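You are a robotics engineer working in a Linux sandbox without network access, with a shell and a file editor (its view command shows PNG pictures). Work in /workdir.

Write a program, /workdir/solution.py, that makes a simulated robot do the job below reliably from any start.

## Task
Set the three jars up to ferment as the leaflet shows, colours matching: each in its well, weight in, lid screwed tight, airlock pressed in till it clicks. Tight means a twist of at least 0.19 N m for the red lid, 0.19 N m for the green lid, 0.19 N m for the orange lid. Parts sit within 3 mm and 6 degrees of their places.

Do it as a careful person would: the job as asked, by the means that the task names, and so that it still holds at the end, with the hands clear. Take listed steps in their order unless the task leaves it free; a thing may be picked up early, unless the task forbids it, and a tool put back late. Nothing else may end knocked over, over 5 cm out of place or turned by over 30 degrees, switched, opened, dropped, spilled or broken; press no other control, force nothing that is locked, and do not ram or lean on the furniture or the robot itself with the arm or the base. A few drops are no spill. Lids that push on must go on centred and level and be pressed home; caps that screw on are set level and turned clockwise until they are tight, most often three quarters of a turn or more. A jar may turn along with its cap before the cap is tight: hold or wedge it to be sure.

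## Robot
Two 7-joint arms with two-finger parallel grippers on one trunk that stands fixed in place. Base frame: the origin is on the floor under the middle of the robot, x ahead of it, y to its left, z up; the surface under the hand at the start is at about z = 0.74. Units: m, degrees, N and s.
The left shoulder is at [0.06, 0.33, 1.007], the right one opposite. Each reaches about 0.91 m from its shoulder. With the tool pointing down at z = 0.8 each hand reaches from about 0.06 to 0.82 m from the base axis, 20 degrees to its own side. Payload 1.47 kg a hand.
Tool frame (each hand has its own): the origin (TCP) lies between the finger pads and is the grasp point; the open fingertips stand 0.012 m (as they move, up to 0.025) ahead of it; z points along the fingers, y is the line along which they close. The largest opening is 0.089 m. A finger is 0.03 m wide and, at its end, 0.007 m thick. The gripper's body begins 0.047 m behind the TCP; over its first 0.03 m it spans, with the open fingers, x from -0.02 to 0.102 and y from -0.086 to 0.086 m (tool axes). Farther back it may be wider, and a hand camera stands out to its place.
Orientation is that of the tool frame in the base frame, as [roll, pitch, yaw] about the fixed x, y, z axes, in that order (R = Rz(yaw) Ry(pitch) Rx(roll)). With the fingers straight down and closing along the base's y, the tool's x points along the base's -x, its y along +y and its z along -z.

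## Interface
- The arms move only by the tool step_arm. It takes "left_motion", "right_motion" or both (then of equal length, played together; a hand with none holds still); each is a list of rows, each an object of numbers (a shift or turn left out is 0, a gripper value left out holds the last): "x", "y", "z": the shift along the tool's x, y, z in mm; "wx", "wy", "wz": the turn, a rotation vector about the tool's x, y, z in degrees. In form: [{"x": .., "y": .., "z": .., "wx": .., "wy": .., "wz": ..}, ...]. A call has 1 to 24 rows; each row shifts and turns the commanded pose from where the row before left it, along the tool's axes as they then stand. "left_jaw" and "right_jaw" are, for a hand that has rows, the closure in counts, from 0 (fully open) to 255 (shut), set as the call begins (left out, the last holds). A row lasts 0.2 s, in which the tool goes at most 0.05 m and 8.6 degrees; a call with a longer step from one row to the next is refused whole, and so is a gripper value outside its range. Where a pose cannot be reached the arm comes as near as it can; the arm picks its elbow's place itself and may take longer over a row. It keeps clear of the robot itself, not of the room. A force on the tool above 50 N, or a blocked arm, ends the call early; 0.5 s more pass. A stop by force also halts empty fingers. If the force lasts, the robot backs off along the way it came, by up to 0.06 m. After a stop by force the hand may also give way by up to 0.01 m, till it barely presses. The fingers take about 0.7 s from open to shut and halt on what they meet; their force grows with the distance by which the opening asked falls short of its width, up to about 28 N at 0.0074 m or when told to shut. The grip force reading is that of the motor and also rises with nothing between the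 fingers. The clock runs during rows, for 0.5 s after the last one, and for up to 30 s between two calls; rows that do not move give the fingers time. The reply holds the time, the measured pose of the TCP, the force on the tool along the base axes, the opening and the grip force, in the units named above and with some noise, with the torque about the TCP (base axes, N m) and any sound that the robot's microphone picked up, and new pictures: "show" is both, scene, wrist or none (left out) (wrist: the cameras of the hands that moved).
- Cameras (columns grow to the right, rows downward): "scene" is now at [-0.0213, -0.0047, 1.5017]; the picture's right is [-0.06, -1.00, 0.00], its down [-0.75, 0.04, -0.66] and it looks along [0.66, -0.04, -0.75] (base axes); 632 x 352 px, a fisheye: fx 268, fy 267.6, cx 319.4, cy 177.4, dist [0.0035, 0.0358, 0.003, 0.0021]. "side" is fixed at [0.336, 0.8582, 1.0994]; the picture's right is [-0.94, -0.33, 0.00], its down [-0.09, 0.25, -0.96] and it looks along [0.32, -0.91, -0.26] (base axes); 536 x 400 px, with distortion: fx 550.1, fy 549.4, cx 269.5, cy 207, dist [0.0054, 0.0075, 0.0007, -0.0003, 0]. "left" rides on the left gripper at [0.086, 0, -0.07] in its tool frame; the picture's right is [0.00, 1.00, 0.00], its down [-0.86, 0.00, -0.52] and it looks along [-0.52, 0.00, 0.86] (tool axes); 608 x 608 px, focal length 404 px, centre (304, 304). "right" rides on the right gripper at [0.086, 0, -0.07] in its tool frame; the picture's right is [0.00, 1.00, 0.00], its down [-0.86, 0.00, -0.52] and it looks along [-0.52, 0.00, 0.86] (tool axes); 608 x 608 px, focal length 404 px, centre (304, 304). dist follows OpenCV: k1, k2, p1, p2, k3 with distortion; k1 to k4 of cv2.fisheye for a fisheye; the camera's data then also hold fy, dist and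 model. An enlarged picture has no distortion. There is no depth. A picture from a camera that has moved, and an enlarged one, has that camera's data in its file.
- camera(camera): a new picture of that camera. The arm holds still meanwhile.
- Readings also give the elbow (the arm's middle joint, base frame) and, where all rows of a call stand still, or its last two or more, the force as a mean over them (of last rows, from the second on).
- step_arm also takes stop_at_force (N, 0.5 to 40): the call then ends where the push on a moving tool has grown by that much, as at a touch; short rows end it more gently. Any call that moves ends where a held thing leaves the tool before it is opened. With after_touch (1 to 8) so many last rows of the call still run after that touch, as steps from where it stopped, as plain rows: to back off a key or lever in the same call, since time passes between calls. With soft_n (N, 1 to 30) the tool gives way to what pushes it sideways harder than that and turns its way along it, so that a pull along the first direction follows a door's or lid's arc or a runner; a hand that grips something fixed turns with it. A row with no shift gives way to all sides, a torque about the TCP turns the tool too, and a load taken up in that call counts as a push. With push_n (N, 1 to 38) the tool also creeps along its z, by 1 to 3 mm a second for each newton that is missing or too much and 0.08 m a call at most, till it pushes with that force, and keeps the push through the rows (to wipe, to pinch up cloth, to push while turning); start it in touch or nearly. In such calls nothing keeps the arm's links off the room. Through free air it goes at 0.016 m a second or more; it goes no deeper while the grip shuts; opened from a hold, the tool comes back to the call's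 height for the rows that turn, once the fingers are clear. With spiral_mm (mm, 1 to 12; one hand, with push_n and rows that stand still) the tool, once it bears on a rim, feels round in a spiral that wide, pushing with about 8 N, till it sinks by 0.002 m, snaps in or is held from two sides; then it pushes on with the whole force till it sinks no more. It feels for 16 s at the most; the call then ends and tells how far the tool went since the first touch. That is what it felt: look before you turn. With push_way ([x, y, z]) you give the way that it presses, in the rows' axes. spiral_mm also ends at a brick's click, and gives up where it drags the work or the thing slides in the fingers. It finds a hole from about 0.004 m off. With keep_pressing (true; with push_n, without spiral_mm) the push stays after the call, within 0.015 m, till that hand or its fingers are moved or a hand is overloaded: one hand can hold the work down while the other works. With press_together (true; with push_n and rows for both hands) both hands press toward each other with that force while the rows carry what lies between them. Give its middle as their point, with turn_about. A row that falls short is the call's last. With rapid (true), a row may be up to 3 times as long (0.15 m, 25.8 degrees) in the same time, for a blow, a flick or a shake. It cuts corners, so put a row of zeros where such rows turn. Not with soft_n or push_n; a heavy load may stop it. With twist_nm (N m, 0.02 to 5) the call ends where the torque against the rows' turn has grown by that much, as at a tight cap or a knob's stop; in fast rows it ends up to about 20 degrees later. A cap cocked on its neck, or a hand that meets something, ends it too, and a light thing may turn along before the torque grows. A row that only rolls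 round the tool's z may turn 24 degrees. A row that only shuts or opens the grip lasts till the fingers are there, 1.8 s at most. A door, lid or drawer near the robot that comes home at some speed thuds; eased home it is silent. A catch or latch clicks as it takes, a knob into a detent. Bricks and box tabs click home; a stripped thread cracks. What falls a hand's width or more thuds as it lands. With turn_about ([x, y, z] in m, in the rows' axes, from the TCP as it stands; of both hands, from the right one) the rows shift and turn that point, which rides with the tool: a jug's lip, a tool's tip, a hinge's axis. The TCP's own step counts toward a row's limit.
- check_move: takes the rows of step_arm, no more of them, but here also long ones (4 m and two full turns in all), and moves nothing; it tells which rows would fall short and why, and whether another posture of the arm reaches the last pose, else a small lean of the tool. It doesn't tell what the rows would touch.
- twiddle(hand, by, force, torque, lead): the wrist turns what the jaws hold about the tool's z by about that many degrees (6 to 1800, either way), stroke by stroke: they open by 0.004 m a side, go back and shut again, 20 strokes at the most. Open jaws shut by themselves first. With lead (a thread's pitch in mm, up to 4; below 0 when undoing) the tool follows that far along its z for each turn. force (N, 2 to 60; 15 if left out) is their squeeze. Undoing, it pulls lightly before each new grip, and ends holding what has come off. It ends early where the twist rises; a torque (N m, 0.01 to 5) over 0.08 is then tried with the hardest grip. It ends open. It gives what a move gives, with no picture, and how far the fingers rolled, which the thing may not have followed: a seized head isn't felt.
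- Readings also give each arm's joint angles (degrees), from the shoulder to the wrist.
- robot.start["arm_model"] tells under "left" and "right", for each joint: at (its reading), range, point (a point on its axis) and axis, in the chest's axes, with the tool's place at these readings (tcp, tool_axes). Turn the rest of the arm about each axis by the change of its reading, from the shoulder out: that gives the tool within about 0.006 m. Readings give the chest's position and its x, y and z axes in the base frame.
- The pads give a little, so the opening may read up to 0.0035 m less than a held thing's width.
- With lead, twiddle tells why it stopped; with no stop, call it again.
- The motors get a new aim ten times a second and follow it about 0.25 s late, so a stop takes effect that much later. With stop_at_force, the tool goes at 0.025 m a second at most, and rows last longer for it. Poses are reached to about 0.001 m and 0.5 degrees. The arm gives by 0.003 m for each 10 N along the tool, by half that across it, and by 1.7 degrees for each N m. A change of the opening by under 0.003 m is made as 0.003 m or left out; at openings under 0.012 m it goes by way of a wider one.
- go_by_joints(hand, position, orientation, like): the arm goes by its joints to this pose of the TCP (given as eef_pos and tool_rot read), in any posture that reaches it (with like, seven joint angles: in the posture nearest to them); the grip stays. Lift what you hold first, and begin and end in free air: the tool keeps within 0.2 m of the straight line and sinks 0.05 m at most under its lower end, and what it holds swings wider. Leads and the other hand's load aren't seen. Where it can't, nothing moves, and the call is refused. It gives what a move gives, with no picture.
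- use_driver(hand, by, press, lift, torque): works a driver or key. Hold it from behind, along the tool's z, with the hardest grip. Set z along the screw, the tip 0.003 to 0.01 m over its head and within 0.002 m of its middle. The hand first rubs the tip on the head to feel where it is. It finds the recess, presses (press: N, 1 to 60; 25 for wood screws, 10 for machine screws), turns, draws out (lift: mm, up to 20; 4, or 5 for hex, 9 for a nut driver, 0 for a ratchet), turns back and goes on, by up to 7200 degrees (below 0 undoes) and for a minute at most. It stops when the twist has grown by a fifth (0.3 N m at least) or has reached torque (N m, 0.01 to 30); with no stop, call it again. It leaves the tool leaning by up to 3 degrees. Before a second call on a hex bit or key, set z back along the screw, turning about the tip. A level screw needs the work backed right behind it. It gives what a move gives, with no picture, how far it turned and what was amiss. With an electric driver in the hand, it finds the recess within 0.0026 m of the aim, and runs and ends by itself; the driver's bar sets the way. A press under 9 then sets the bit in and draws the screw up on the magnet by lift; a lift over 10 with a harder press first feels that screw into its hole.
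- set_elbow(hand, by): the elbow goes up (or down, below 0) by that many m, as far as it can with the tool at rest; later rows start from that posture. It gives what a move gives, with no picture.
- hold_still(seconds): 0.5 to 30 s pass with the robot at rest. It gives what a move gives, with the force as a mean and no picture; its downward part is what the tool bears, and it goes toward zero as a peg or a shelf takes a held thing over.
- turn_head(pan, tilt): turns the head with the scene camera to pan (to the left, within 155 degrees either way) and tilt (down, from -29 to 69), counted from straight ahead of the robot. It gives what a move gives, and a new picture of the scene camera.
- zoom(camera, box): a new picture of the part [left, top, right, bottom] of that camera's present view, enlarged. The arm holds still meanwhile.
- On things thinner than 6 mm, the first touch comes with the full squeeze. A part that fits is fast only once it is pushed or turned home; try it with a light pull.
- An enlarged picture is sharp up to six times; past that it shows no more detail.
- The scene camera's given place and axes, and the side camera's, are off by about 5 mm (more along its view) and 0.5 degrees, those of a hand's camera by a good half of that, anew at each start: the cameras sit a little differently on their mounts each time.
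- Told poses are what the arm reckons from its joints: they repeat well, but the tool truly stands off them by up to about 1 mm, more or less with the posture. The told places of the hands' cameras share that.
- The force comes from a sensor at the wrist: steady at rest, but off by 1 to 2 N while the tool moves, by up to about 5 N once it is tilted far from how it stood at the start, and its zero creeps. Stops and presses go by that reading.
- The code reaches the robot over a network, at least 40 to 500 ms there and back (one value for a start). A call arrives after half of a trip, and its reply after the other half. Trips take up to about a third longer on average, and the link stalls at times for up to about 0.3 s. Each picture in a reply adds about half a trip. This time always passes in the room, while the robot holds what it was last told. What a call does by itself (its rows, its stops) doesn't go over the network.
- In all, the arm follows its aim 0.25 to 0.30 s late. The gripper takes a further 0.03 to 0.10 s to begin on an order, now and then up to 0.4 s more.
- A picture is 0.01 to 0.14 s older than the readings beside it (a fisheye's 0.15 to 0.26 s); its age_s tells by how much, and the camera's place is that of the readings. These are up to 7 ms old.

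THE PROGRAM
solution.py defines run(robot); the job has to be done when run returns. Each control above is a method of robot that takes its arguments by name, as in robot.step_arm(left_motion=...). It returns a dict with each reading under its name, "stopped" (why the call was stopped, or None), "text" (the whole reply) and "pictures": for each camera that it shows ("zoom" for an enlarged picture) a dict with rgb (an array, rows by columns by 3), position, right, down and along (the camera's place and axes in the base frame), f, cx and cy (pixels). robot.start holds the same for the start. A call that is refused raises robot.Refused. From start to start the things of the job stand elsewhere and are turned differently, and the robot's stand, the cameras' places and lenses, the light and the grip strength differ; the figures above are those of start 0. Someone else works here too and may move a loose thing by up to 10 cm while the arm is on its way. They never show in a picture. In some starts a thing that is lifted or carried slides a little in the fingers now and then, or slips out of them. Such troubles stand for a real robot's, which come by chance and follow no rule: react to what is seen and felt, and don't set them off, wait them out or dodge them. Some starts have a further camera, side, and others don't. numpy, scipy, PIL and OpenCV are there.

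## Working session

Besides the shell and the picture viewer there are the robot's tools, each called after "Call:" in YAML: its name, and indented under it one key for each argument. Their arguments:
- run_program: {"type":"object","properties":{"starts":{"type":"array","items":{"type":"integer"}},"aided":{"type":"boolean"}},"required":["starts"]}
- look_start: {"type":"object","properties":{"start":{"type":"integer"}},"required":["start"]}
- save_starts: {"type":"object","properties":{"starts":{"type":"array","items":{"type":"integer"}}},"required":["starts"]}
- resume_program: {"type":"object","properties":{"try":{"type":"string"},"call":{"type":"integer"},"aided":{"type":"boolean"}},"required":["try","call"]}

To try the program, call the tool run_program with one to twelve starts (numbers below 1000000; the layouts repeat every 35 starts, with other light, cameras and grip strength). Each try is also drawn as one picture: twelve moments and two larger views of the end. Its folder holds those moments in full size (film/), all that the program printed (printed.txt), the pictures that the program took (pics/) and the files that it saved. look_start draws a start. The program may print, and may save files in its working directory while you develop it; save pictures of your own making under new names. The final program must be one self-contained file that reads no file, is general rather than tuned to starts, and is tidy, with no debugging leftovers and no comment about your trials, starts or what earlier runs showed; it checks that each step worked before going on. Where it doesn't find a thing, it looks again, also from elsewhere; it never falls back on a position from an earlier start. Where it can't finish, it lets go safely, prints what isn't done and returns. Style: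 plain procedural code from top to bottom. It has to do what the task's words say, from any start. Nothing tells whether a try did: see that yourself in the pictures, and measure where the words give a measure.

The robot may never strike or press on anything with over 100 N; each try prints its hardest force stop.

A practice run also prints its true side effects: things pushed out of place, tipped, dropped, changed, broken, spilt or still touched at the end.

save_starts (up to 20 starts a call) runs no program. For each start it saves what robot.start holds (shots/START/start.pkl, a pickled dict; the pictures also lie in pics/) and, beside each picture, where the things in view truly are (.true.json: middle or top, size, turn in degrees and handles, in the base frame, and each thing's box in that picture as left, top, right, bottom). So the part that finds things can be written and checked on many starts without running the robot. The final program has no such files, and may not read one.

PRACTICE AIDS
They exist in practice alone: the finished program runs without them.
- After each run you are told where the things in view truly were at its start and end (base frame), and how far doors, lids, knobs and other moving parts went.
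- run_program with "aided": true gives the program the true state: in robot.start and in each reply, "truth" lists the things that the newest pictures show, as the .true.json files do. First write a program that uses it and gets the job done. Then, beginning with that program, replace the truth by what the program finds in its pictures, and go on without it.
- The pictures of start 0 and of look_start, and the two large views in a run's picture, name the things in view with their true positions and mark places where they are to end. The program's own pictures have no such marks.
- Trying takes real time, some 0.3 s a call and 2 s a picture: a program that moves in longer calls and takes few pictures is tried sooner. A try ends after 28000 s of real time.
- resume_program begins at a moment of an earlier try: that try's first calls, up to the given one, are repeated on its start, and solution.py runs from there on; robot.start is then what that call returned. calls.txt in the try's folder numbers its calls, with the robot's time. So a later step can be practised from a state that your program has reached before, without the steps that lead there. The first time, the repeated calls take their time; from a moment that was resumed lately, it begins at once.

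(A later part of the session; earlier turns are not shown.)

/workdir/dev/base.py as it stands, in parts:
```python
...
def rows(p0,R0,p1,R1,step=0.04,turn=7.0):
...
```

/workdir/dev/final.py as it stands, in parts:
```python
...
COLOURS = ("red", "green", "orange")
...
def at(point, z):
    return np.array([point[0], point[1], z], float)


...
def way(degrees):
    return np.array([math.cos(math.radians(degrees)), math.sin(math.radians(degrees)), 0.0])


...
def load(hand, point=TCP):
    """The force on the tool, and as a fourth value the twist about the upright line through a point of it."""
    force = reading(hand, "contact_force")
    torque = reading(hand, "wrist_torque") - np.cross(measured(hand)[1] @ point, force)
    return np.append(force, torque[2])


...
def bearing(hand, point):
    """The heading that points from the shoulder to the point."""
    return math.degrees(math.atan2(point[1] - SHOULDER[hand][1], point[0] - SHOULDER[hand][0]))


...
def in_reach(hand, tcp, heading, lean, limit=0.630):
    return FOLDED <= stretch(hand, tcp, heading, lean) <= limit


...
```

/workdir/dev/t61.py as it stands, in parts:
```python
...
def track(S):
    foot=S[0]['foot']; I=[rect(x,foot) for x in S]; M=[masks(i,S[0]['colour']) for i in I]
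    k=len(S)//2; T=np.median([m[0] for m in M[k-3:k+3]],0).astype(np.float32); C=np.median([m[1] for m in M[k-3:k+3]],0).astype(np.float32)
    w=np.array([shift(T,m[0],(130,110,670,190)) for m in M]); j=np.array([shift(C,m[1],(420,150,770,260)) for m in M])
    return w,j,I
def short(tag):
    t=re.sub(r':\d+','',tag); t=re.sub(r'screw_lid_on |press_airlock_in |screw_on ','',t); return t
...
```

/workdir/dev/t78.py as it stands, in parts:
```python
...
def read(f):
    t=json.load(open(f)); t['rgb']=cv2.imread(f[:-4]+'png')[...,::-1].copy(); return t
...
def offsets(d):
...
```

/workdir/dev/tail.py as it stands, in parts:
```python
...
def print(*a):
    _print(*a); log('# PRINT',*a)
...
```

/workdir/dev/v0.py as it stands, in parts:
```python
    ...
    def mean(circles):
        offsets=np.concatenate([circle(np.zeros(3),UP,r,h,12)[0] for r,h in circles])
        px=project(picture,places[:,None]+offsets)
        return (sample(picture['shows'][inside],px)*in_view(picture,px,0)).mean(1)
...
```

```bash
cd /workdir/dev && tail -n +18 e19.py | cut -c1-250; cat > t79.py <<'EOF'
exec(open('t61.py').read().split("if __name__")[0])
for run,c in (('060_start56','red'),('060_start225','orange'),('058_start2105','red')):
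    A=pickle.load(open(f'/workdir/runs/{run}/shots.pkl','rb')); S=[x for x in A if x['colour']==c]; w,j,I=track(S); o=w-j
    print(run,c)
    for k,x in enumerate(S[:34]):
        r=x['reading']; print(' ',x['n'],short(x['tag'])[:26].ljust(26),'w %.1f j %.1f'%(o[k]-o[0],j[k]-j[0]),r['eef_pos'],r['tool_rot'],'F',r['contact_force'],'T',r['wrist_torque'],r['finger_gap'],'!' if x['stopped'] else '')
EOF
timeout 300 python3 t79.py | cut -c1-200 | head -75
```

```text
    SHOTS.append(dict(n=state['robot'].n,tag=tag,colour=OBS['jar']['colour'],foot=OBS['jar']['foot'].copy(),cam={k:z[k] for k in z if k!='rgb'},png=cv2.imencode('.png',z['rgb'][...,::-1])[1],truth=r.get('truth'),reading=rd,stopped=state['reading'].ge
_call=call
def call(name,**given):
    opening=OBS['jar'] is not None and name=='step_arm' and 'right_jaw' in given and apart(place_of('right'),OBS['jar']['foot'])<0.03 and FULL_GAP*(1-given['right_jaw']/255)>reading('right','finger_gap')+0.005
    if opening:
        f=sys._getframe(1); tag=[]
        while f and f.f_code.co_name not in ('complete','w'):
            if f.f_code.co_name!='g': tag.append(f.f_code.co_name)
            f=f.f_back
        shoot('before')
    r=_call(name,**given)
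    if opening: shoot(' '.join(tag[::-1]))
    return r
def _watched(work):
    def w(t):
        if not OBS['on']: observe()
        OBS['jar']=dict(jar_of(t)); shoot('begin')
        try: work(t); shoot('end')
        finally:
            OBS['jar']=None; pickle.dump(SHOTS,open('shots.pkl','wb'))
    return w
STEPS=tuple((k,c,a,_watched(b) if k in ('lid','airlock') else b,e) for k,c,a,b,e in STEPS)
060_start56 red
  229 begin                      w 0.0 j 0.0 [0.4201, -0.6006, 1.0007] [-179.8, -0.1, -36.9] F [-0.4, -0.3, 0.3] T [0.01, -0.07, 0.0] 0.0172 
  247 before                     w 1.0 j 0.8 [0.6783, 0.0671, 0.8754] [179.9, -12.1, 77.7] F [0.2, 0.5, 0.7] T [0.01, -0.06, -0.04] 0.0604 !
  249 regrip set_gap             w 1.1 j 0.7 [0.6783, 0.0671, 0.8755] [179.9, -12.1, 77.7] F [-0.5, -0.1, 0.0] T [0.01, -0.07, -0.03] 0.0742 
  257 before                     w 1.0 j -0.3 [0.68, 0.0662, 0.8651] [-179.9, -12.2, -12.4] F [-0.6, 0.5, 7.4] T [-0.17, 0.02, -0.04] 0.0601 
  259 regrip set_gap             w 1.0 j -0.4 [0.68, 0.0662, 0.8651] [-180.0, -12.2, -12.4] F [-0.5, -0.2, 0.0] T [0.03, -0.08, -0.02] 0.0739 
  267 before                     w 1.0 j -0.5 [0.6792, 0.0667, 0.8641] [-179.8, -12.3, -12.2] F [0.0, 0.4, 6.0] T [-0.1, 0.02, 0.0] 0.0601 
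  269 regrip set_gap             w 1.1 j -0.7 [0.6791, 0.0667, 0.8642] [-179.9, -12.3, -12.1] F [-0.3, -0.1, -0.1] T [0.01, -0.05, -0.02] 0.0739 
  277 before                     w 1.0 j -0.8 [0.6793, 0.0667, 0.8635] [-179.7, -12.4, -12.0] F [-0.3, 0.1, 6.6] T [-0.04, 0.07, 0.0] 0.0601 
  279 regrip set_gap             w 1.1 j -0.9 [0.6793, 0.0667, 0.8636] [-179.7, -12.4, -12.0] F [-0.2, -0.4, 0.0] T [0.06, -0.04, -0.01] 0.0739 
  286 before                     w 1.1 j -0.6 [0.6798, 0.0664, 0.8634] [179.8, -12.3, -12.1] F [-0.4, -0.7, 6.2] T [-0.04, 0.05, -0.01] 0.0601 
  288 regrip set_gap             w 1.2 j -0.6 [0.6798, 0.0664, 0.8636] [179.8, -12.3, -12.1] F [-0.2, -0.5, 0.2] T [0.08, -0.02, -0.01] 0.0739 
  296 before                     w 1.1 j -0.5 [0.6796, 0.0667, 0.8638] [-179.9, -12.2, -5.5] F [-0.9, -0.2, 6.2] T [-0.03, 0.09, -0.08] 0.0601 
  298 tighten regrip set_gap     w 1.1 j -0.5 [0.6796, 0.0668, 0.8638] [-179.9, -12.1, -5.5] F [-0.5, -0.2, 0.2] T [0.03, -0.06, -0.02] 0.0739 
  312 before                     w 1.2 j -0.6 [0.6791, 0.0674, 0.8649] [179.7, -12.9, 40.9] F [-1.1, -0.4, 9.6] T [0.08, -0.18, -0.03] 0.0597 
  314 release set_gap            w 1.1 j -0.6 [0.679, 0.0674, 0.865] [179.7, -12.9, 40.9] F [0.0, -0.2, -0.2] T [0.03, 0.0, -0.02] 0.0795 
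  316 end                        w 1.1 j -0.7 [0.6762, 0.0652, 0.9105] [180.0, -11.9, 40.8] F [-0.5, -0.5, -0.4] T [0.07, -0.08, -0.03] 0.0795 
  525 begin                      w 1.1 j -1.5 [0.6209, 0.031, 0.9824] [-179.9, -12.1, 32.7] F [-0.8, -0.3, -0.3] T [0.06, -0.12, -0.04] 0.0795 
  566 before                     w 1.5 j -1.7 [0.6802, 0.0687, 0.9221] [-180.0, -20.3, 32.7] F [0.1, -1.4, 5.5] T [0.05, -0.22, -0.05] 0.0323 
  568 release set_gap            w 1.5 j -1.5 [0.68, 0.0685, 0.9223] [179.9, -20.3, 32.7] F [-0.9, -0.4, -0.1] T [0.08, -0.15, -0.06] 0.0551 
  570 end                        w 1.5 j -1.6 [0.6796, 0.0692, 0.9809] [-179.8, -19.9, 32.6] F [-0.7, -0.3, 0.1] T [0.06, -0.11, -0.06] 0.0551 
  573 begin                      w 1.4 j -1.5 [0.6213, 0.0303, 0.9821] [180.0, -11.8, 32.7] F [-0.7, -0.8, -0.6] T [0.14, -0.14, -0.02] 0.0551 
  595 end                        w 1.4 j -1.8 [0.6882, 0.0736, 0.9794] [179.9, -14.8, 32.8] F [-1.3, -0.7, -0.1] T [0.12, -0.18, -0.05] 0.0 
060_start225 orange
  406 begin                      w 0.0 j 0.0 [0.6521, -0.1686, 0.9079] [-180.0, -12.2, 15.3] F [-0.2, 0.1, -0.3] T [0.01, -0.03, 0.0] 0.0792 
  423 before                     w 0.2 j 0.2 [0.723, -0.1472, 0.8734] [180.0, 0.1, 60.3] F [-0.6, -0.5, 0.2] T [0.03, -0.06, 0.01] 0.0595 !
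  425 regrip set_gap             w 0.4 j 0.2 [0.723, -0.1471, 0.8734] [180.0, 0.1, 60.3] F [0.0, 0.0, 0.3] T [0.01, -0.01, 0.0] 0.0739 
  433 before                     w 0.1 j 0.2 [0.7263, -0.1547, 0.8642] [-179.9, -0.1, -29.7] F [-0.6, -1.2, 7.0] T [0.05, 0.16, 0.02] 0.0595 
  435 regrip set_gap             w 0.1 j 0.2 [0.7264, -0.1547, 0.8643] [180.0, 0.0, -29.8] F [0.3, -0.2, -0.1] T [0.03, 0.05, 0.0] 0.0736 
  443 before                     w 0.8 j -1.1 [0.7271, -0.1541, 0.8632] [-180.0, -0.4, -29.8] F [0.8, -0.9, 7.4] T [-0.07, 0.16, 0.01] 0.0595 
  445 regrip set_gap             w 0.8 j -1.1 [0.7271, -0.1541, 0.8633] [179.9, -0.4, -29.8] F [-0.1, -0.1, -0.3] T [0.02, -0.02, 0.0] 0.0736 
  452 before                     w 0.8 j -0.9 [0.7279, -0.1554, 0.863] [179.9, 0.0, -30.0] F [-1.2, -0.5, 7.3] T [-0.02, 0.04, 0.03] 0.0595 
  454 regrip set_gap             w 0.8 j -1.0 [0.7279, -0.1555, 0.863] [179.9, 0.1, -29.9] F [-0.2, -0.3, -0.2] T [0.05, -0.03, 0.01] 0.0736 
  463 before                     w 0.2 j -0.7 [0.7264, -0.1535, 0.864] [-179.6, -0.1, -29.9] F [-0.5, -0.3, 7.8] T [0.06, 0.05, 0.0] 0.0595 
  465 regrip set_gap             w 0.4 j 0.6 [0.7263, -0.1535, 0.8641] [-179.6, -0.1, -29.9] F [-0.1, -0.5, -0.5] T [0.08, -0.02, 0.0] 0.0736 
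  474 before                     w 0.5 j 0.2 [0.7279, -0.1537, 0.8639] [179.8, 0.0, -15.6] F [0.4, -0.4, 7.1] T [0.06, 0.24, 0.04] 0.0592 
  476 tighten regrip set_gap     w 0.4 j 0.3 [0.7279, -0.1537, 0.864] [179.8, 0.1, -15.6] F [0.4, -0.2, -0.2] T [0.03, 0.05, 0.0] 0.0736 
  492 before                     w 0.5 j -0.2 [0.7266, -0.1481, 0.8643] [179.8, -0.5, 23.1] F [0.2, -0.9, 8.1] T [0.1, -0.03, 0.02] 0.0605 
  494 release set_gap            w 0.7 j -0.6 [0.7266, -0.1482, 0.8644] [179.7, -0.5, 23.1] F [0.3, -0.2, -0.3] T [0.05, 0.04, 0.01] 0.0792 
  496 end                        w 1.0 j -0.7 [0.724, -0.1484, 0.9104] [179.9, -0.1, 23.1] F [0.1, -0.4, -0.5] T [0.07, 0.02, 0.01] 0.0792 
  589 begin                      w 0.7 j -0.4 [0.6533, -0.1678, 0.9829] [-179.8, -12.0, 15.1] F [-0.4, -0.2, 0.2] T [0.05, -0.04, 0.02] 0.0547 
  620 before                     w 1.2 j -1.0 [0.7209, -0.1509, 0.9215] [179.9, -19.9, 15.0] F [-1.2, -1.2, 3.8] T [0.06, 0.04, 0.06] 0.032 
  622 release set_gap            w 0.9 j -0.8 [0.7208, -0.151, 0.9215] [179.9, -19.9, 15.0] F [0.1, -0.7, 0.2] T [0.11, 0.02, 0.06] 0.0547 
  624 end                        w 0.9 j -0.7 [0.7202, -0.1513, 0.9825] [179.9, -19.9, 15.0] F [0.0, -0.5, 0.0] T [0.09, -0.01, 0.04] 0.0547 
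058_start2105 red
  244 begin                      w 0.0 j 0.0 [0.4205, -0.5986, 0.9988] [179.8, 0.1, -36.9] F [0.0, 0.4, -0.1] T [-0.05, 0.01, -0.01] 0.026 
  261 seat move                  w -0.0 j -0.0 [0.6847, 0.0575, 0.9087] [180.0, -11.9, 76.5] F [-0.2, 1.1, 0.1] T [-0.16, -0.01, -0.02] 0.0604 
  263 seat lower move            w -0.0 j 0.0 [0.6841, 0.0574, 0.8825] [180.0, -11.9, 76.5] F [-0.1, 1.1, 0.2] T [-0.16, 0.0, -0.02] 0.0604 !
  265 seat lift move             w 0.0 j -0.0 [0.6842, 0.0575, 0.888] [179.9, -11.9, 76.5] F [-0.1, 1.1, 0.0] T [-0.16, 0.0, -0.03] 0.0604 
  268 seat move                  w 0.0 j 0.0 [0.6843, 0.0582, 0.8875] [180.0, -11.9, 76.5] F [-0.1, 0.6, 0.3] T [-0.11, 0.0, -0.02] 0.0604 
  270 seat lower move            w -0.0 j -0.0 [0.6847, 0.0581, 0.8811] [180.0, -11.8, 76.5] F [-0.1, 0.7, 0.3] T [-0.15, -0.02, -0.02] 0.0604 !
  272 seat lift move             w -0.0 j 0.0 [0.6845, 0.0583, 0.8887] [180.0, -11.9, 76.5] F [-0.7, 1.0, 0.4] T [-0.16, -0.08, -0.04] 0.0604 
  274 seat move                  w 0.0 j 0.0 [0.6842, 0.0558, 0.8895] [179.9, -12.0, 76.9] F [0.1, 1.3, -0.1] T [-0.19, 0.03, -0.02] 0.0604 
  276 seat lower move            w 0.6 j 0.5 [0.6839, 0.0568, 0.8762] [180.0, -12.0, 77.0] F [0.8, 1.7, 1.2] T [-0.1, 0.02, -0.02] 0.0604 !
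  278 regrip set_gap             w 0.8 j 0.0 [0.684, 0.0557, 0.8765] [179.9, -12.0, 77.0] F [-0.1, 0.9, 0.5] T [-0.14, 0.0, -0.02] 0.0736 
  280 regrip move                w 0.8 j -0.1 [0.6843, 0.0549, 0.8664] [179.9, -12.0, 77.0] F [-0.3, 1.0, 0.9] T [-0.15, -0.03, -0.03] 0.0736 
  283 regrip set_gap             w 0.8 j 0.2 [0.6837, 0.0547, 0.8656] [-179.9, -12.1, 76.6] F [0.1, 1.0, 0.6] T [-0.14, 0.0, -0.03] 0.0604 
  285 move                       w 0.7 j 0.1 [0.6838, 0.0544, 0.8656] [-179.8, -12.1, 76.5] F [-0.2, 0.7, 5.4] T [-0.21, 0.19, -0.01] 0.0604 
  287 move                       w 0.9 j -1.4 [0.6849, 0.0553, 0.8646] [-179.6, -12.2, -13.3] F [0.0, 1.0, 6.4] T [-0.11, 0.11, 0.01] 0.0604 
  289 regrip set_gap             w 0.9 j -1.7 [0.685, 0.0555, 0.8647] [-179.8, -12.1, -13.3] F [-0.3, -0.2, 0.5] T [0.04, -0.01, 0.0] 0.0745 
  291 regrip move                w 0.9 j -1.7 [0.6839, 0.0551, 0.8662] [180.0, -11.9, 76.7] F [-0.5, 0.9, 0.7] T [-0.15, -0.04, -0.02] 0.0745 
  294 regrip set_gap             w 0.9 j -1.6 [0.6845, 0.0551, 0.8653] [-179.9, -11.9, 76.6] F [0.5, 0.8, 0.5] T [-0.13, 0.04, -0.02] 0.0604 
  296 move                       w 0.9 j -1.7 [0.6846, 0.0547, 0.8651] [-179.8, -12.0, 76.6] F [0.0, 0.3, 5.5] T [-0.17, 0.21, -0.01] 0.0604 
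  298 move                       w 0.9 j -1.9 [0.6845, 0.0557, 0.8642] [-179.5, -11.9, -13.1] F [-2.0, 1.6, 6.2] T [0.0, 0.15, 0.02] 0.0604 
  300 regrip set_gap             w 1.0 j -2.3 [0.6844, 0.0559, 0.8642] [-179.6, -12.0, -13.1] F [-0.1, -0.2, 0.4] T [0.03, 0.01, -0.01] 0.0745 
  302 regrip move                w 1.0 j -2.3 [0.685, 0.0554, 0.866] [179.9, -11.9, 76.9] F [0.2, 1.0, 0.6] T [-0.15, 0.05, -0.01] 0.0745 
  305 regrip set_gap             w 1.0 j -2.2 [0.6851, 0.0552, 0.8656] [-180.0, -11.9, 76.8] F [0.4, 1.1, 0.7] T [-0.16, 0.06, -0.01] 0.0604 
  307 move                       w 0.9 j -2.3 [0.6851, 0.0552, 0.8655] [-180.0, -11.9, 76.8] F [-1.5, 0.2, 6.8] T [-0.23, 0.19, 0.0] 0.0604 
  309 move                       w 0.9 j -2.0 [0.6845, 0.0559, 0.8648] [-179.8, -11.9, -13.1] F [-2.3, 2.3, 5.7] T [-0.08, 0.13, -0.06] 0.0604 
  311 regrip set_gap             w 1.0 j -2.3 [0.6844, 0.0558, 0.8649] [-179.8, -11.9, -13.1] F [0.0, 0.2, 0.4] T [-0.03, 0.03, -0.02] 0.0736 
  313 regrip move                w 1.0 j -2.4 [0.6851, 0.0552, 0.8657] [-179.8, -11.9, 76.9] F [-0.1, 0.9, 1.0] T [-0.15, 0.01, -0.01] 0.0736 
  316 regrip set_gap             w 1.0 j -2.4 [0.6855, 0.0551, 0.8658] [-179.9, -11.9, 76.8] F [-0.7, 0.6, 3.0] T [-0.14, 0.01, -0.01] 0.0604 
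  318 move                       w 1.0 j -2.3 [0.6856, 0.0551, 0.8657] [-179.9, -11.9, 76.8] F [-1.9, -0.6, 7.7] T [-0.16, 0.14, 0.0] 0.0604 
  320 move                       w 0.9 j -2.2 [0.6849, 0.0559, 0.8648] [180.0, -11.8, -12.7] F [-2.1, 1.2, 7.8] T [-0.12, 0.15, 0.04] 0.0604 
  322 regrip set_gap             w 1.1 j -2.5 [0.6847, 0.0561, 0.8649] [179.9, -11.9, -12.7] F [-0.1, 0.2, 0.3] T [-0.02, 0.01, -0.02] 0.0736 
```

```bash
cd /workdir && cat > dev/peek.py <<'EOF'
def run(robot):
    s=robot.start
    print(s['stopped'],[s['right_'+k] for k in ('eef_pos','tool_rot','contact_force','wrist_torque','finger_gap')])
    for cam in ('scene','right'):
        r=robot.camera(camera=cam)
        print([(t['name'][:6],t['centre'][:2],t['yaw'],t['tilt']) for t in r['truth'] if abs(t['centre'][1]+0.05)<0.03 and ('jar' in t['name'] or 'weight' in t['name'] or 'lid' in t['name']) and 'board' not in t['name']])
EOF
cp dev/peek.py solution.py
```

```text
(no output)
```

Call:
resume_program:
  try: "069_start5013"
  call: 313
  aided: true

```text
start 5013: the program ran to its end; ended at 582 s after 2 calls; force stops 0; side effects: none; picture: runs/070_start5013/film.png
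truly, at the start (base frame, m): jar board middle [0.701, -0.048, 0.754], turned -89.0 degrees; beet jar middle [0.817, 0.167, 0.794], turned -74.0 degrees; glass weight middle [0.467, 0.237, 0.751], turned -91.0 degrees; bean jar middle [0.831, 0.31, 0.794], turned -57.0 degrees; glass weight middle [0.539, 0.262, 0.751], turned -72.0 degrees; carrot jar middle [0.673, 0.223, 0.794], turned -98.0 degrees; glass weight middle [0.589, 0.184, 0.751], turned -58.0 degrees; red lid middle [0.455, -0.345, 0.75], turned -128.0 degrees; red airlock middle [0.694, -0.401, 0.793], turned -100.0 degrees; green lid middle [0.556, -0.377, 0.75], turned -77.0 degrees; green airlock middle [0.682, -0.47, 0.793], turned -100.0 degrees; orange lid middle [0.597, -0.135, 0.75], turned -118.0 degrees; orange airlock middle [0.707, -0.332, 0.793], turned -100.0 degrees
truly, at the end (base frame, m): jar board middle [0.702, -0.047, 0.754], turned -89.0 degrees; beet jar middle [0.699, 0.059, 0.802], turned -88.0 degrees; glass weight middle [0.705, -0.152, 0.829], turned -136.0 degrees; bean jar middle [0.701, -0.048, 0.802], turned -88.0 degrees; glass weight middle [0.699, 0.058, 0.829], turned -87.0 degrees; carrot jar middle [0.705, -0.153, 0.802], turned -119.0 degrees; glass weight middle [0.701, -0.049, 0.829], turned -87.0 degrees; red lid middle [0.699, 0.059, 0.854], turned -140.0 degrees; red airlock middle [0.694, -0.401, 0.793], turned -100.0 degrees; green lid middle [0.701, -0.048, 0.859], turned -24.0 degrees; green airlock middle [0.682, -0.47, 0.793], turned -100.0 degrees; orange lid middle [0.597, -0.135, 0.75], turned -118.0 degrees; orange airlock middle [0.707, -0.332, 0.793], turned -100.0 degrees; leaflet middle [0.957, -0.31, 0.873], turned -103.0 degrees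; airlock stand middle [0.694, -0.401, 0.754], turned -100.0 degrees
None [[0.7018, -0.0445, 0.8648], [179.9, -2.2, 68.9], [-0.2, 0.1, 0.7], [-0.04, -0.03, 0.0], 0.0735]
[('bean j', [0.701, -0.048], -88.0, 0), ('glass ', [0.701, -0.049], -87.0, 0), ('green ', [0.701, -0.048], -24.0, 0)]
[('bean j', [0.701, -0.048], -88.0, 0), ('glass ', [0.701, -0.049], -87.0, 0), ('green ', [0.701, -0.048], -24.0, 0)]
```

Call:
resume_program:
  try: "069_start5013"
  call: 344
  aided: true

```text
start 5013: the program ran to its end; ended at 646 s after 2 calls; force stops 0; side effects: none; picture: runs/071_start5013/film.png
truly, at the start (base frame, m): jar board middle [0.701, -0.048, 0.754], turned -89.0 degrees; beet jar middle [0.817, 0.167, 0.794], turned -74.0 degrees; glass weight middle [0.467, 0.237, 0.751], turned -91.0 degrees; bean jar middle [0.831, 0.31, 0.794], turned -57.0 degrees; glass weight middle [0.539, 0.262, 0.751], turned -72.0 degrees; carrot jar middle [0.673, 0.223, 0.794], turned -98.0 degrees; glass weight middle [0.589, 0.184, 0.751], turned -58.0 degrees; red lid middle [0.455, -0.345, 0.75], turned -128.0 degrees; red airlock middle [0.694, -0.401, 0.793], turned -100.0 degrees; green lid middle [0.556, -0.377, 0.75], turned -77.0 degrees; green airlock middle [0.682, -0.47, 0.793], turned -100.0 degrees; orange lid middle [0.597, -0.135, 0.75], turned -118.0 degrees; orange airlock middle [0.707, -0.332, 0.793], turned -100.0 degrees
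truly, at the end (base frame, m): jar board middle [0.702, -0.047, 0.754], turned -89.0 degrees; beet jar middle [0.699, 0.059, 0.802], turned -88.0 degrees; glass weight middle [0.705, -0.152, 0.829], turned -136.0 degrees; bean jar middle [0.701, -0.047, 0.802], turned -95.0 degrees; glass weight middle [0.699, 0.058, 0.829], turned -87.0 degrees; carrot jar middle [0.705, -0.153, 0.802], turned -119.0 degrees; glass weight middle [0.7, -0.049, 0.829], turned -93.0 degrees; red lid middle [0.699, 0.059, 0.854], turned -140.0 degrees; red airlock middle [0.694, -0.401, 0.793], turned -100.0 degrees; green lid middle [0.701, -0.047, 0.854], turned -102.0 degrees; green airlock middle [0.682, -0.47, 0.793], turned -100.0 degrees; orange lid middle [0.597, -0.135, 0.75], turned -118.0 degrees; orange airlock middle [0.707, -0.332, 0.793], turned -100.0 degrees; leaflet middle [0.957, -0.31, 0.873], turned -103.0 degrees; airlock stand middle [0.694, -0.401, 0.754], turned -100.0 degrees
None [[0.7048, -0.0453, 0.8652], [179.8, -2.1, 48.5], [-0.1, -0.3, 0.7], [0.02, -0.03, -0.01], 0.0735]
[('bean j', [0.701, -0.047], -95.0, 0), ('glass ', [0.7, -0.049], -93.0, 0), ('green ', [0.701, -0.047], -102.0, 0)]
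[('bean j', [0.701, -0.047], -95.0, 0), ('glass ', [0.7, -0.049], -93.0, 0), ('green ', [0.701, -0.047], -102.0, 0)]
```

```bash
cd /workdir && cp dev/final_069.py solution.py
```

```text
(no output)
```

```bash
cd /workdir/dev && cmp ../solution.py final_069.py && echo "solution = final_069" && cat > t80.py <<'EOF'
exec(open('t61.py').read().split("if __name__")[0])
import collections
D=collections.defaultdict(list)
for d in sorted(sum([glob.glob(f'/workdir/runs/{r}*') for r in sys.argv[1:]],[])):
    A=pickle.load(open(d+'/shots.pkl','rb'))
    for c in ('red','green','orange'):
        S=[x for x in A if x['colour']==c]
        if not S: continue
        w,j,I=track(S); o=w-j
        for k in range(1,len(S)):
            a,b=S[k-1]['reading'],S[k]['reading']; t=short(S[k]['tag']); dg=b['finger_gap']-a['finger_gap']
            t+=' open' if dg>0.005 else ' close' if dg<-0.005 else ' turn' if abs(b['tool_rot'][2]-a['tool_rot'][2])>10 else ''
            D[('A ' if 'airlock' in S[k]['tag'] else '')+t].append((o[k]-o[k-1],j[k]-j[k-1]))
for k,v in D.items():
    v=np.array(v); print(f'{k[:40]:40}',len(v),'w rms %.2f max %.2f'%(np.sqrt((v[:,0]**2).mean()),abs(v[:,0]).max()),'| j rms %.2f max %.2f'%(np.sqrt((v[:,1]**2).mean()),abs(v[:,1]).max()))
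EOF
timeout 300 python3 t80.py 058; cat t65.py | cut -c1-220; timeout 200 python3 t65.py 2>&1 | tail -30 | cut -c1-160
```

```text
solution = final_069
seat move open                           2 w rms 0.00 max 0.00 | j rms 0.02 max 0.02
seat lower move                          10 w rms 0.22 max 0.64 | j rms 0.34 max 0.68
seat lift move                           4 w rms 0.06 max 0.12 | j rms 0.07 max 0.13
seat move                                4 w rms 0.02 max 0.02 | j rms 0.04 max 0.08
regrip set_gap open                      30 w rms 0.09 max 0.22 | j rms 0.30 max 0.98
regrip move                              6 w rms 0.05 max 0.08 | j rms 0.06 max 0.09
regrip set_gap close                     30 w rms 0.06 max 0.12 | j rms 0.26 max 0.63
move                                     36 w rms 0.05 max 0.11 | j rms 0.17 max 0.38
move turn                                30 w rms 0.07 max 0.17 | j rms 0.53 max 1.48
regrip move turn                         24 w rms 0.06 max 0.11 | j rms 0.07 max 0.14
tighten regrip set_gap open              6 w rms 0.04 max 0.06 | j rms 0.13 max 0.25
tighten regrip move turn                 6 w rms 0.05 max 0.09 | j rms 0.05 max 0.11
tighten regrip set_gap close             6 w rms 0.04 max 0.09 | j rms 0.12 max 0.25
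tighten move                             41 w rms 0.05 max 0.14 | j rms 0.34 max 0.87
release set_gap open                     6 w rms 0.06 max 0.09 | j rms 0.42 max 0.69
release move                             6 w rms 0.03 max 0.06 | j rms 0.02 max 0.03
begin turn                               2 w rms 0.04 max 0.05 | j rms 0.80 max 0.89
A seat move close                        4 w rms 0.06 max 0.08 | j rms 0.02 max 0.03
A seat lower move                        6 w rms 0.09 max 0.16 | j rms 0.09 max 0.16
A seat press move                        29 w rms 0.06 max 0.11 | j rms 0.18 max 0.82
A press move                             119 w rms 0.05 max 0.14 | j rms 0.14 max 0.83
A move                                   9 w rms 0.05 max 0.12 | j rms 0.31 max 0.67
A release set_gap open                   6 w rms 0.07 max 0.10 | j rms 0.12 max 0.18
A release move                           9 w rms 0.05 max 0.09 | j rms 0.19 max 0.41
begin                                    3 w rms 0.04 max 0.06 | j rms 0.06 max 0.09
A lower move close                       3 w rms 0.04 max 0.04 | j rms 0.05 max 0.08
A release set_gap                        3 w rms 0.01 max 0.02 | j rms 0.04 max 0.05
seat move close                          4 w rms 0.04 max 0.07 | j rms 0.07 max 0.12
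begin close                              4 w rms 0.03 max 0.07 | j rms 0.74 max 1.22
A seat move open                         2 w rms 0.03 max 0.03 | j rms 0.06 max 0.08
import pickle,glob,sys
exec(open('final_051.py').read())
JN={'red':'beet jar','green':'bean jar','orange':'carrot jar'}
def samples(runs=('063',)):
    for d in sorted(sum([glob.glob(f'../runs/{r}*') for r in runs],[])):
        Z=pickle.load(open(d+'/z.pkl','rb')); a,z=Z[0],Z[-1]; state['table']={'scene':z['table']}
        P=develop(z['pic'],'scene'); P=dict(P,position=P['position']+z['shift'])
        for c in COLOURS:
            j=[t for t in z['truth'] if t['name']==JN[c]][0]; j0=[t for t in a['truth'] if t['name']==JN[c]][0]
            w=min([t for t in z['truth'] if 'weight' in t['name']],key=lambda t:apart(t['centre'],j['centre']))
            hand=Rotation.from_euler('z',j['yaw']-j0['yaw'],degrees=True).apply(z['off'][c])[:2]*1e3
            yield d[-4:],c,P,z['things'],(np.array(w['centre'])-j['centre'])[:2]*1e3,hand
def offset(picture,lid,weight,mode):
    lid=levelled(picture,refind(picture,lid,0.015),LID_DOWN)
    weight=dict(weight,foot=at(lid['foot'],TABLE+WELL_FLOOR+VEG_TOP),axis=UP)
    band=surface(weight,[(0.031,0.0115)])
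    window=covered(picture,[project(picture,band)],0)*(1-covered(picture,[project(picture,hull(lid))],0.0005))
    veiled=dict(picture,shows={'glass':0.5+window*(picture['shows']['glass']-0.5)})
    shifts=grid(0.007,0.0002); sc=likeness(veiled,weight,shifts)
    w=np.maximum(sc-sc.max()*mode,0)
    return w@shifts/w.sum(),sc.max(),lid,veiled,weight
if __name__=='__main__':
    S=list(samples()); tiles=[]
    for mode in (0.999,0.95,0.9):
        E=[]
        for d,c,P,T,true,hand in S:
            o,sc,lid,V,w=offset(P,T['lid',c],T['weight',c],mode); E.append([*(o[:2]*1e3-true),*(o[:2]*1e3-hand),*(hand-true),sc,lid['support']])
            if mode==0.95:
                u,v=project(P,middle(w)).astype(int); tiles.append(cv2.resize(np.pad(V['shows']['glass'],80)[v+70:v+130,u+15:u+145],None,fx=1.6,fy=1.6))
        E=np.array(E); print(mode,'mean',E.mean(0).round(2),'sd',E.std(0).round(2),'min',E.min(0).round(2),'max',E.max(0).round(2),sep='\n  ')
    cv2.imwrite('m.png',255*np.vstack([np.hstack(tiles[i:i+6]) for i in range(0,24,6)]))
[ WARN:0@2.258] global loadsave.cpp:1063 imwrite_ Unsupported depth image for selected encoder is fallbacked to CV_8U.
0.999
  mean
  [ 1.67  0.23  1.68  0.43 -0.01 -0.2   0.26  0.99]
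  sd
  [0.81 0.73 0.87 0.72 0.55 0.45 0.01 0.01]
  min
  [ 0.   -1.8  -0.86 -0.82 -1.33 -1.32  0.24  0.94]
  max
  [3.33 1.54 3.28 1.82 1.26 0.3  0.28 1.  ]
0.95
  mean
  [ 1.67  0.27  1.68  0.47 -0.01 -0.2   0.26  0.99]
  sd
  [0.81 0.74 0.88 0.75 0.55 0.45 0.01 0.01]
  min
  [ 0.05 -1.66 -0.83 -0.67 -1.33 -1.32  0.24  0.94]
  max
  [3.42 1.61 3.37 1.84 1.26 0.3  0.28 1.  ]
0.9
  mean
  [ 1.64  0.3   1.65  0.49 -0.01 -0.2   0.26  0.99]
  sd
  [0.82 0.76 0.89 0.76 0.55 0.45 0.01 0.01]
  min
  [-0.1  -1.59 -0.85 -0.61 -1.33 -1.32  0.24  0.94]
  max
  [3.35 1.68 3.3  1.87 1.26 0.3  0.28 1.  ]
```

```bash
cd /workdir/dev && cat > t81.py <<'EOF'
exec(open('t78.py').read().split("if __name__")[0])
import multiprocessing as mp, pickle, warnings
warnings.simplefilter('ignore')
def one(d):
    try: O=offsets(d)
    except Exception as e: return d,None
    return d,[(c,n,o,j,f) for c,n,o,j,P,f,w in O]
if __name__=='__main__':
    ds=sorted(sum([glob.glob(f'/workdir/runs/{r}_*') for r in ('050','051','064','069')],[]))
    with mp.Pool(2) as pool: R=pool.map(one,ds)
    pickle.dump(R,open('t81.pkl','wb'))
EOF
timeout 550 python3 t81.py; cat > t82.py <<'EOF'
exec(open('t78.py').read().split("def read")[0])
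import pickle,collections
R=pickle.load(open('t81.pkl','rb')); first=collections.defaultdict(list); last=[]; rows=[]
for d,O in R:
    if not O: print('none',d); continue
    for c in COLOURS:
        S=[x for x in O if x[0]==c]
        if not S: continue
        hand='left' if S[0][1].endswith('left') else 'right'
        first[c,hand].append(S[0][2]); last.append(np.linalg.norm(S[-1][2]))
        for a,b in zip(S,S[1:]):
            if not 10<=int(b[1][:3])-int(a[1][:3])<=14 or np.linalg.norm(a[2])<1.05: continue
            off=np.append(a[2],0)/1e3; foot=a[4]; radial=bearing(hand,foot); gap=0.026
            turn=(math.degrees(math.atan2(off[1],off[0]))-radial)%180-90
            for share,lean in itertools.product(np.linspace(1,0,7),range(10)):
                heading=radial+share*turn; outward=way(heading+90)*np.sign(off@way(heading+90))
                if in_reach(hand,at(foot+(0.0185+gap/2)*outward,0.906),heading,lean,0.640): break
            side=way(heading)[:2]; o=outward[:2]
            rows.append((d[-9:].split('t')[-1],c[0],hand[0],share,lean,heading-radial,np.sign(off@way(heading+90)),a[2]@o,b[2]@o,a[2]@side,b[2]@side,(b[3]-a[3])@o))
for k,v in first.items(): v=np.array(v); print(k,len(v),'mean',v.mean(0),'sd',v.std(0),'share>1.1 %.2f'%(np.linalg.norm(v,axis=1)>1.1).mean())
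print('before the lid',np.percentile(last,[50,75,90,95,100]))
for r in sorted(rows,key=lambda r:(r[2],r[4])): print('%5s %s %s share %.1f lean %d turn %4.0f side %2d | along %.1f -> %4.1f | across %4.1f -> %4.1f | jar %4.1f'%r)
EOF
python3 t82.py
```

```text
none /workdir/runs/064_start4003
none /workdir/runs/064_start4012
('red', 'left') 46 mean [ 0.2 -0.2] sd [1.  1.1] share>1.1 0.52
('green', 'right') 46 mean [0.3 0.3] sd [1.1 0.9] share>1.1 0.52
('orange', 'right') 46 mean [ 0.5 -0. ] sd [0.6 0.7] share>1.1 0.28
before the lid [0.6 1.  1.1 1.3 1.8]
 1000 r l share 1.0 lean 0 turn    8 side  1 | along 1.3 ->  0.1 | across -0.0 ->  0.7 | jar  0.2
 1029 r l share 1.0 lean 0 turn   59 side  1 | along 1.2 ->  1.0 | across  0.0 ->  0.3 | jar -0.2
   33 r l share 1.0 lean 0 turn    5 side  1 | along 2.3 -> -0.8 | across -0.0 ->  0.2 | jar  0.2
   34 r l share 1.0 lean 0 turn  -67 side -1 | along 2.2 ->  0.1 | across  0.0 ->  0.4 | jar  0.3
 2107 r l share 1.0 lean 0 turn   64 side  1 | along 2.1 -> -0.6 | across  0.0 ->  0.0 | jar -0.2
 2108 r l share 1.0 lean 0 turn   -2 side -1 | along 3.1 ->  0.9 | across  0.0 ->  0.8 | jar  0.4
 2117 r l share 1.0 lean 0 turn  -68 side -1 | along 1.7 ->  0.8 | across  0.0 ->  0.9 | jar  0.5
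 4006 r l share 1.0 lean 0 turn   66 side -1 | along 1.8 ->  0.5 | across  0.0 -> -0.8 | jar  0.2
 4015 r l share 1.0 lean 0 turn  -48 side -1 | along 2.6 ->  0.2 | across -0.0 -> -0.0 | jar -0.2
 4021 r l share 1.0 lean 0 turn  -16 side -1 | along 1.6 ->  0.9 | across -0.0 ->  0.6 | jar  0.2
 4027 r l share 1.0 lean 0 turn  -55 side -1 | along 2.2 -> -0.0 | across -0.0 -> -0.1 | jar -0.5
 5011 r l share 1.0 lean 0 turn  -18 side -1 | along 2.5 ->  2.0 | across -0.0 ->  1.6 | jar -0.7
 5011 r l share 1.0 lean 0 turn   24 side  1 | along 3.3 ->  2.0 | across  0.0 ->  0.4 | jar  0.1
 5014 r l share 1.0 lean 0 turn  -70 side -1 | along 1.8 ->  0.1 | across  0.0 -> -0.5 | jar  0.3
 5016 r l share 1.0 lean 0 turn  -10 side -1 | along 1.6 ->  2.2 | across  0.0 ->  2.2 | jar -0.1
 2100 r l share 1.0 lean 1 turn    7 side  1 | along 3.2 ->  1.5 | across -0.0 ->  0.2 | jar  0.3
 2102 r l share 1.0 lean 1 turn   19 side  1 | along 2.8 ->  1.9 | across  0.0 ->  1.3 | jar  1.5
 2102 r l share 1.0 lean 1 turn   20 side  1 | along 2.5 ->  0.6 | across  0.0 ->  1.3 | jar  1.3
 5011 r l share 1.0 lean 1 turn  -11 side -1 | along 2.1 ->  0.8 | across -0.0 ->  1.7 | jar  0.3
 5011 r l share 1.0 lean 1 turn  -13 side -1 | along 3.5 -> -2.7 | across -0.0 -> -2.0 | jar -3.0
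 5016 r l share 1.0 lean 1 turn   35 side -1 | along 3.1 ->  1.5 | across  0.0 ->  0.2 | jar -0.1
 2100 r l share 1.0 lean 2 turn    1 side  1 | along 3.4 ->  3.2 | across  0.0 -> -0.3 | jar -0.3
 5012 r l share 1.0 lean 2 turn  -39 side  1 | along 1.8 ->  1.2 | across  0.0 ->  0.4 | jar  0.4
 5016 r l share 1.0 lean 2 turn   42 side -1 | along 1.1 ->  1.0 | across -0.0 -> -1.3 | jar  0.2
 4009 r l share 1.0 lean 3 turn   -8 side -1 | along 3.1 ->  2.6 | across -0.0 ->  2.2 | jar -0.1
 4027 r l share 1.0 lean 3 turn   -4 side -1 | along 1.7 ->  1.4 | across  0.0 -> -1.7 | jar -0.2
 5006 r l share 1.0 lean 3 turn   70 side -1 | along 1.6 -> -0.0 | across -0.0 ->  0.3 | jar  0.0
 5011 r l share 1.0 lean 3 turn    9 side -1 | along 3.7 ->  3.2 | across -0.0 -> -1.3 | jar  1.4
 5014 r l share 1.0 lean 3 turn   22 side  1 | along 1.2 ->  0.1 | across  0.0 -> -1.8 | jar  0.8
 4000 r l share 1.0 lean 4 turn  -14 side -1 | along 1.2 ->  2.0 | across  0.0 ->  1.5 | jar  0.0
 4009 r l share 1.0 lean 4 turn    3 side -1 | along 3.4 ->  2.9 | across  0.0 ->  2.2 | jar -1.9
 4030 r l share 1.0 lean 4 turn  -54 side  1 | along 1.4 -> -0.1 | across  0.0 ->  0.1 | jar  0.5
 1000 r l share 1.0 lean 5 turn  -45 side  1 | along 2.3 ->  0.8 | across  0.0 -> -1.0 | jar -0.2
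 2102 r l share 1.0 lean 5 turn   -9 side  1 | along 2.4 -> -0.4 | across  0.0 ->  2.0 | jar -0.7
 2109 r l share 1.0 lean 5 turn    7 side  1 | along 1.2 -> -0.6 | across  0.0 ->  0.1 | jar  0.2
 4000 r l share 1.0 lean 5 turn   -7 side -1 | along 3.4 ->  0.8 | across  0.0 -> -0.3 | jar  0.4
 5011 r l share 1.0 lean 5 turn   20 side -1 | along 2.6 ->  1.8 | across  0.0 -> -1.0 | jar  0.2
 1003 r l share 1.0 lean 6 turn  -32 side  1 | along 2.1 ->  0.8 | across  0.0 ->  0.3 | jar  0.0
 2102 r l share 1.0 lean 6 turn  -16 side  1 | along 2.4 ->  2.0 | across  0.0 -> -1.4 | jar -1.5
 4009 r l share 1.0 lean 7 turn   20 side -1 | along 2.9 ->  1.8 | across  0.0 ->  0.6 | jar -0.1
 1021 r l share 0.8 lean 8 turn   39 side -1 | along 1.6 -> -0.9 | across  0.2 ->  0.3 | jar  0.2
 5011 r l share 0.7 lean 8 turn   36 side -1 | along 1.8 ->  3.3 | across  0.6 -> -1.7 | jar -0.4
   34 r l share 0.5 lean 9 turn   36 side -1 | along 1.6 -> -0.5 | across  1.2 -> -2.2 | jar  1.7
 2100 r l share 0.8 lean 9 turn  -41 side  1 | along 2.9 ->  2.5 | across  0.4 -> -2.3 | jar -0.2
 2102 r l share 0.5 lean 9 turn   35 side -1 | along 1.6 -> -2.9 | across  1.2 ->  1.2 | jar  0.2
 2107 r l share 0.8 lean 9 turn  -70 side  1 | along 1.1 -> -1.5 | across  0.3 -> -1.5 | jar  2.0
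 2117 r l share 0.3 lean 9 turn  -22 side  1 | along 1.2 -> -1.2 | across  1.2 -> -1.2 | jar  0.8
 4000 r l share 1.0 lean 9 turn   23 side -1 | along 2.5 ->  3.0 | across  0.0 -> -1.7 | jar -0.5
 4009 r l share 0.8 lean 9 turn   32 side -1 | along 1.9 ->  2.4 | across  0.2 -> -2.0 | jar  0.7
 4009 r l share 1.0 lean 9 turn   31 side -1 | along 3.4 ->  3.0 | across  0.0 -> -1.6 | jar  0.5
 4009 r l share 0.8 lean 9 turn   33 side -1 | along 3.6 -> -1.6 | across  0.4 -> -0.6 | jar  2.2
 1000 g r share 1.0 lean 0 turn   17 side  1 | along 1.6 ->  0.4 | across -0.0 ->  1.6 | jar -0.0
 1007 g r share 1.0 lean 0 turn  -55 side -1 | along 1.5 -> -0.0 | across  0.0 -> -0.0 | jar -0.1
 1025 g r share 1.0 lean 0 turn   33 side  1 | along 3.5 ->  1.6 | across -0.0 ->  0.4 | jar -0.1
 1025 o r share 1.0 lean 0 turn  -25 side  1 | along 1.2 ->  0.4 | across -0.0 -> -0.2 | jar  0.3
 1033 o r share 1.0 lean 0 turn   24 side -1 | along 1.3 ->  1.0 | across -0.0 -> -0.0 | jar  0.1
   32 o r share 1.0 lean 0 turn  -11 side -1 | along 2.1 ->  0.3 | across  0.0 ->  1.3 | jar  0.6
   32 o r share 1.0 lean 0 turn   66 side -1 | along 1.3 -> -1.2 | across -0.0 -> -0.0 | jar  1.0
   33 g r share 1.0 lean 0 turn  -41 side -1 | along 1.6 ->  0.2 | across  0.0 ->  0.1 | jar  0.9
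   33 o r share 1.0 lean 0 turn   59 side -1 | along 1.3 ->  0.2 | across  0.0 -> -1.5 | jar  0.6
   33 o r share 1.0 lean 0 turn  -21 side -1 | along 1.5 ->  0.1 | across  0.0 ->  0.6 | jar  0.5
 2104 o r share 1.0 lean 0 turn   29 side -1 | along 1.2 ->  0.0 | across -0.0 -> -0.0 | jar  0.0
 2108 o r share 1.0 lean 0 turn   21 side -1 | along 2.4 ->  0.0 | across  0.0 -> -0.1 | jar -0.0
 2109 g r share 1.0 lean 0 turn   59 side  1 | along 3.1 ->  0.3 | across  0.0 -> -0.2 | jar -0.4
 2116 g r share 1.0 lean 0 turn   32 side -1 | along 2.4 ->  0.9 | across -0.0 -> -0.7 | jar  0.1
 4000 g r share 1.0 lean 0 turn   59 side  1 | along 3.6 -> -0.0 | across -0.0 -> -0.2 | jar -0.2
 4000 o r share 1.0 lean 0 turn   66 side  1 | along 2.1 ->  0.0 | across -0.0 ->  0.5 | jar -0.1
 4009 o r share 1.0 lean 0 turn   48 side -1 | along 2.4 -> -0.9 | across  0.0 -> -0.2 | jar  0.4
 4021 o r share 1.0 lean 0 turn   10 side -1 | along 1.7 ->  0.2 | across  0.0 -> -0.1 | jar  0.4
 4024 o r share 1.0 lean 0 turn  -33 side -1 | along 1.4 -> -0.6 | across  0.0 ->  0.1 | jar  0.0
 5009 g r share 1.0 lean 0 turn   59 side  1 | along 1.8 -> -0.4 | across -0.0 ->  0.3 | jar  0.4
 5009 o r share 1.0 lean 0 turn  -57 side  1 | along 1.4 ->  0.1 | across  0.0 -> -0.0 | jar  0.0
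 5012 g r share 1.0 lean 0 turn   62 side  1 | along 1.7 -> -0.4 | across  0.0 ->  0.1 | jar -0.2
 5013 g r share 1.0 lean 0 turn   27 side  1 | along 3.0 ->  0.3 | across  0.0 -> -0.0 | jar  0.2
 5015 g r share 1.0 lean 0 turn   48 side  1 | along 1.6 -> -0.5 | across -0.0 -> -0.1 | jar -0.0
 1000 g r share 1.0 lean 1 turn    6 side -1 | along 1.7 -> -1.6 | across -0.0 -> -0.3 | jar  0.0
 1025 g r share 1.0 lean 1 turn   30 side  1 | along 2.6 ->  2.4 | across  0.0 ->  0.8 | jar  0.2
 4009 g r share 1.0 lean 1 turn  -20 side -1 | along 1.6 ->  0.4 | across  0.0 -> -0.2 | jar  0.0
 1003 g r share 1.0 lean 2 turn   13 side  1 | along 1.9 -> -0.3 | across -0.0 ->  0.0 | jar  0.1
 1025 g r share 1.0 lean 3 turn   10 side  1 | along 2.5 ->  1.9 | across  0.0 -> -0.0 | jar  0.1
 1025 g r share 1.0 lean 3 turn   11 side  1 | along 1.9 ->  3.2 | across  0.0 -> -1.3 | jar  0.4
 2104 g r share 1.0 lean 3 turn   42 side -1 | along 1.8 ->  0.7 | across -0.0 -> -0.7 | jar -0.2
 2117 g r share 1.0 lean 3 turn  -14 side -1 | along 1.4 ->  0.1 | across -0.0 -> -0.2 | jar  0.2
 4021 g r share 1.0 lean 3 turn   -6 side -1 | along 1.9 ->  0.2 | across -0.0 -> -0.1 | jar  0.0
 4018 g r share 1.0 lean 4 turn  -51 side  1 | along 1.4 ->  0.5 | across  0.0 ->  0.0 | jar  0.1
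 5011 g r share 1.0 lean 4 turn   14 side  1 | along 1.5 ->  0.1 | across -0.0 ->  0.9 | jar  0.7
 2119 g r share 1.0 lean 5 turn   11 side -1 | along 1.5 ->  0.9 | across  0.0 -> -0.6 | jar  0.3
 5007 o r share 0.7 lean 5 turn  -56 side  1 | along 1.5 -> -0.2 | across  0.8 -> -0.4 | jar -0.1
 5009 g r share 1.0 lean 5 turn  -52 side  1 | along 2.1 -> -0.6 | across  0.0 -> -1.7 | jar  0.9
   32 g r share 0.5 lean 6 turn  -43 side  1 | along 1.1 ->  0.7 | across  1.0 -> -0.9 | jar -0.5
 1021 g r share 0.2 lean 7 turn   13 side -1 | along 0.6 -> -0.9 | across  1.2 ->  1.4 | jar -0.1
 1021 o r share 0.5 lean 7 turn   40 side -1 | along 1.9 ->  0.2 | across  1.6 ->  0.5 | jar -0.1
 4000 o r share 0.8 lean 7 turn  -66 side  1 | along 2.5 -> -1.4 | across  0.6 -> -1.6 | jar  1.7
 4024 o r share 0.5 lean 7 turn  -44 side  1 | along 0.8 -> -1.4 | across  0.8 ->  0.3 | jar  0.5
 5006 g r share 0.8 lean 7 turn   59 side -1 | along 1.5 -> -0.2 | across  0.3 -> -1.1 | jar  0.2
 5012 g r share 0.8 lean 7 turn  -59 side  1 | along 1.6 -> -0.9 | across  0.3 -> -1.5 | jar  0.2
 1000 g r share 0.8 lean 8 turn  -49 side  1 | along 1.7 -> -0.2 | across  0.3 -> -1.3 | jar  0.6
 1007 g r share 0.5 lean 8 turn   34 side -1 | along 1.0 ->  0.0 | across  0.7 -> -1.5 | jar  0.7
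   33 g r share 0.8 lean 8 turn   45 side -1 | along 1.2 ->  0.1 | across  0.2 -> -1.6 | jar -0.4
 2102 g r share 0.3 lean 8 turn  -24 side  1 | along 0.8 ->  0.8 | across  0.9 ->  0.9 | jar  0.5
 2119 g r share 0.3 lean 8 turn   29 side -1 | along 0.6 ->  1.4 | across  1.0 -> -0.5 | jar -0.6
 4000 o r share 0.8 lean 8 turn  -68 side  1 | along 1.4 ->  2.5 | across  0.3 ->  0.5 | jar  0.3
 1021 g r share 0.3 lean 9 turn  -19 side  1 | along 2.3 ->  0.2 | across  1.9 ->  1.3 | jar  0.2
 1021 g r share 0.5 lean 9 turn  -21 side  1 | along 1.5 ->  0.1 | across  0.6 -> -0.6 | jar  0.1
 2109 g r share 0.7 lean 9 turn  -25 side  1 | along 1.6 ->  0.3 | across  0.3 -> -3.1 | jar  0.6
 5007 g r share 0.3 lean 9 turn   28 side -1 | along 1.0 ->  0.3 | across  1.5 ->  0.2 | jar  0.2
```

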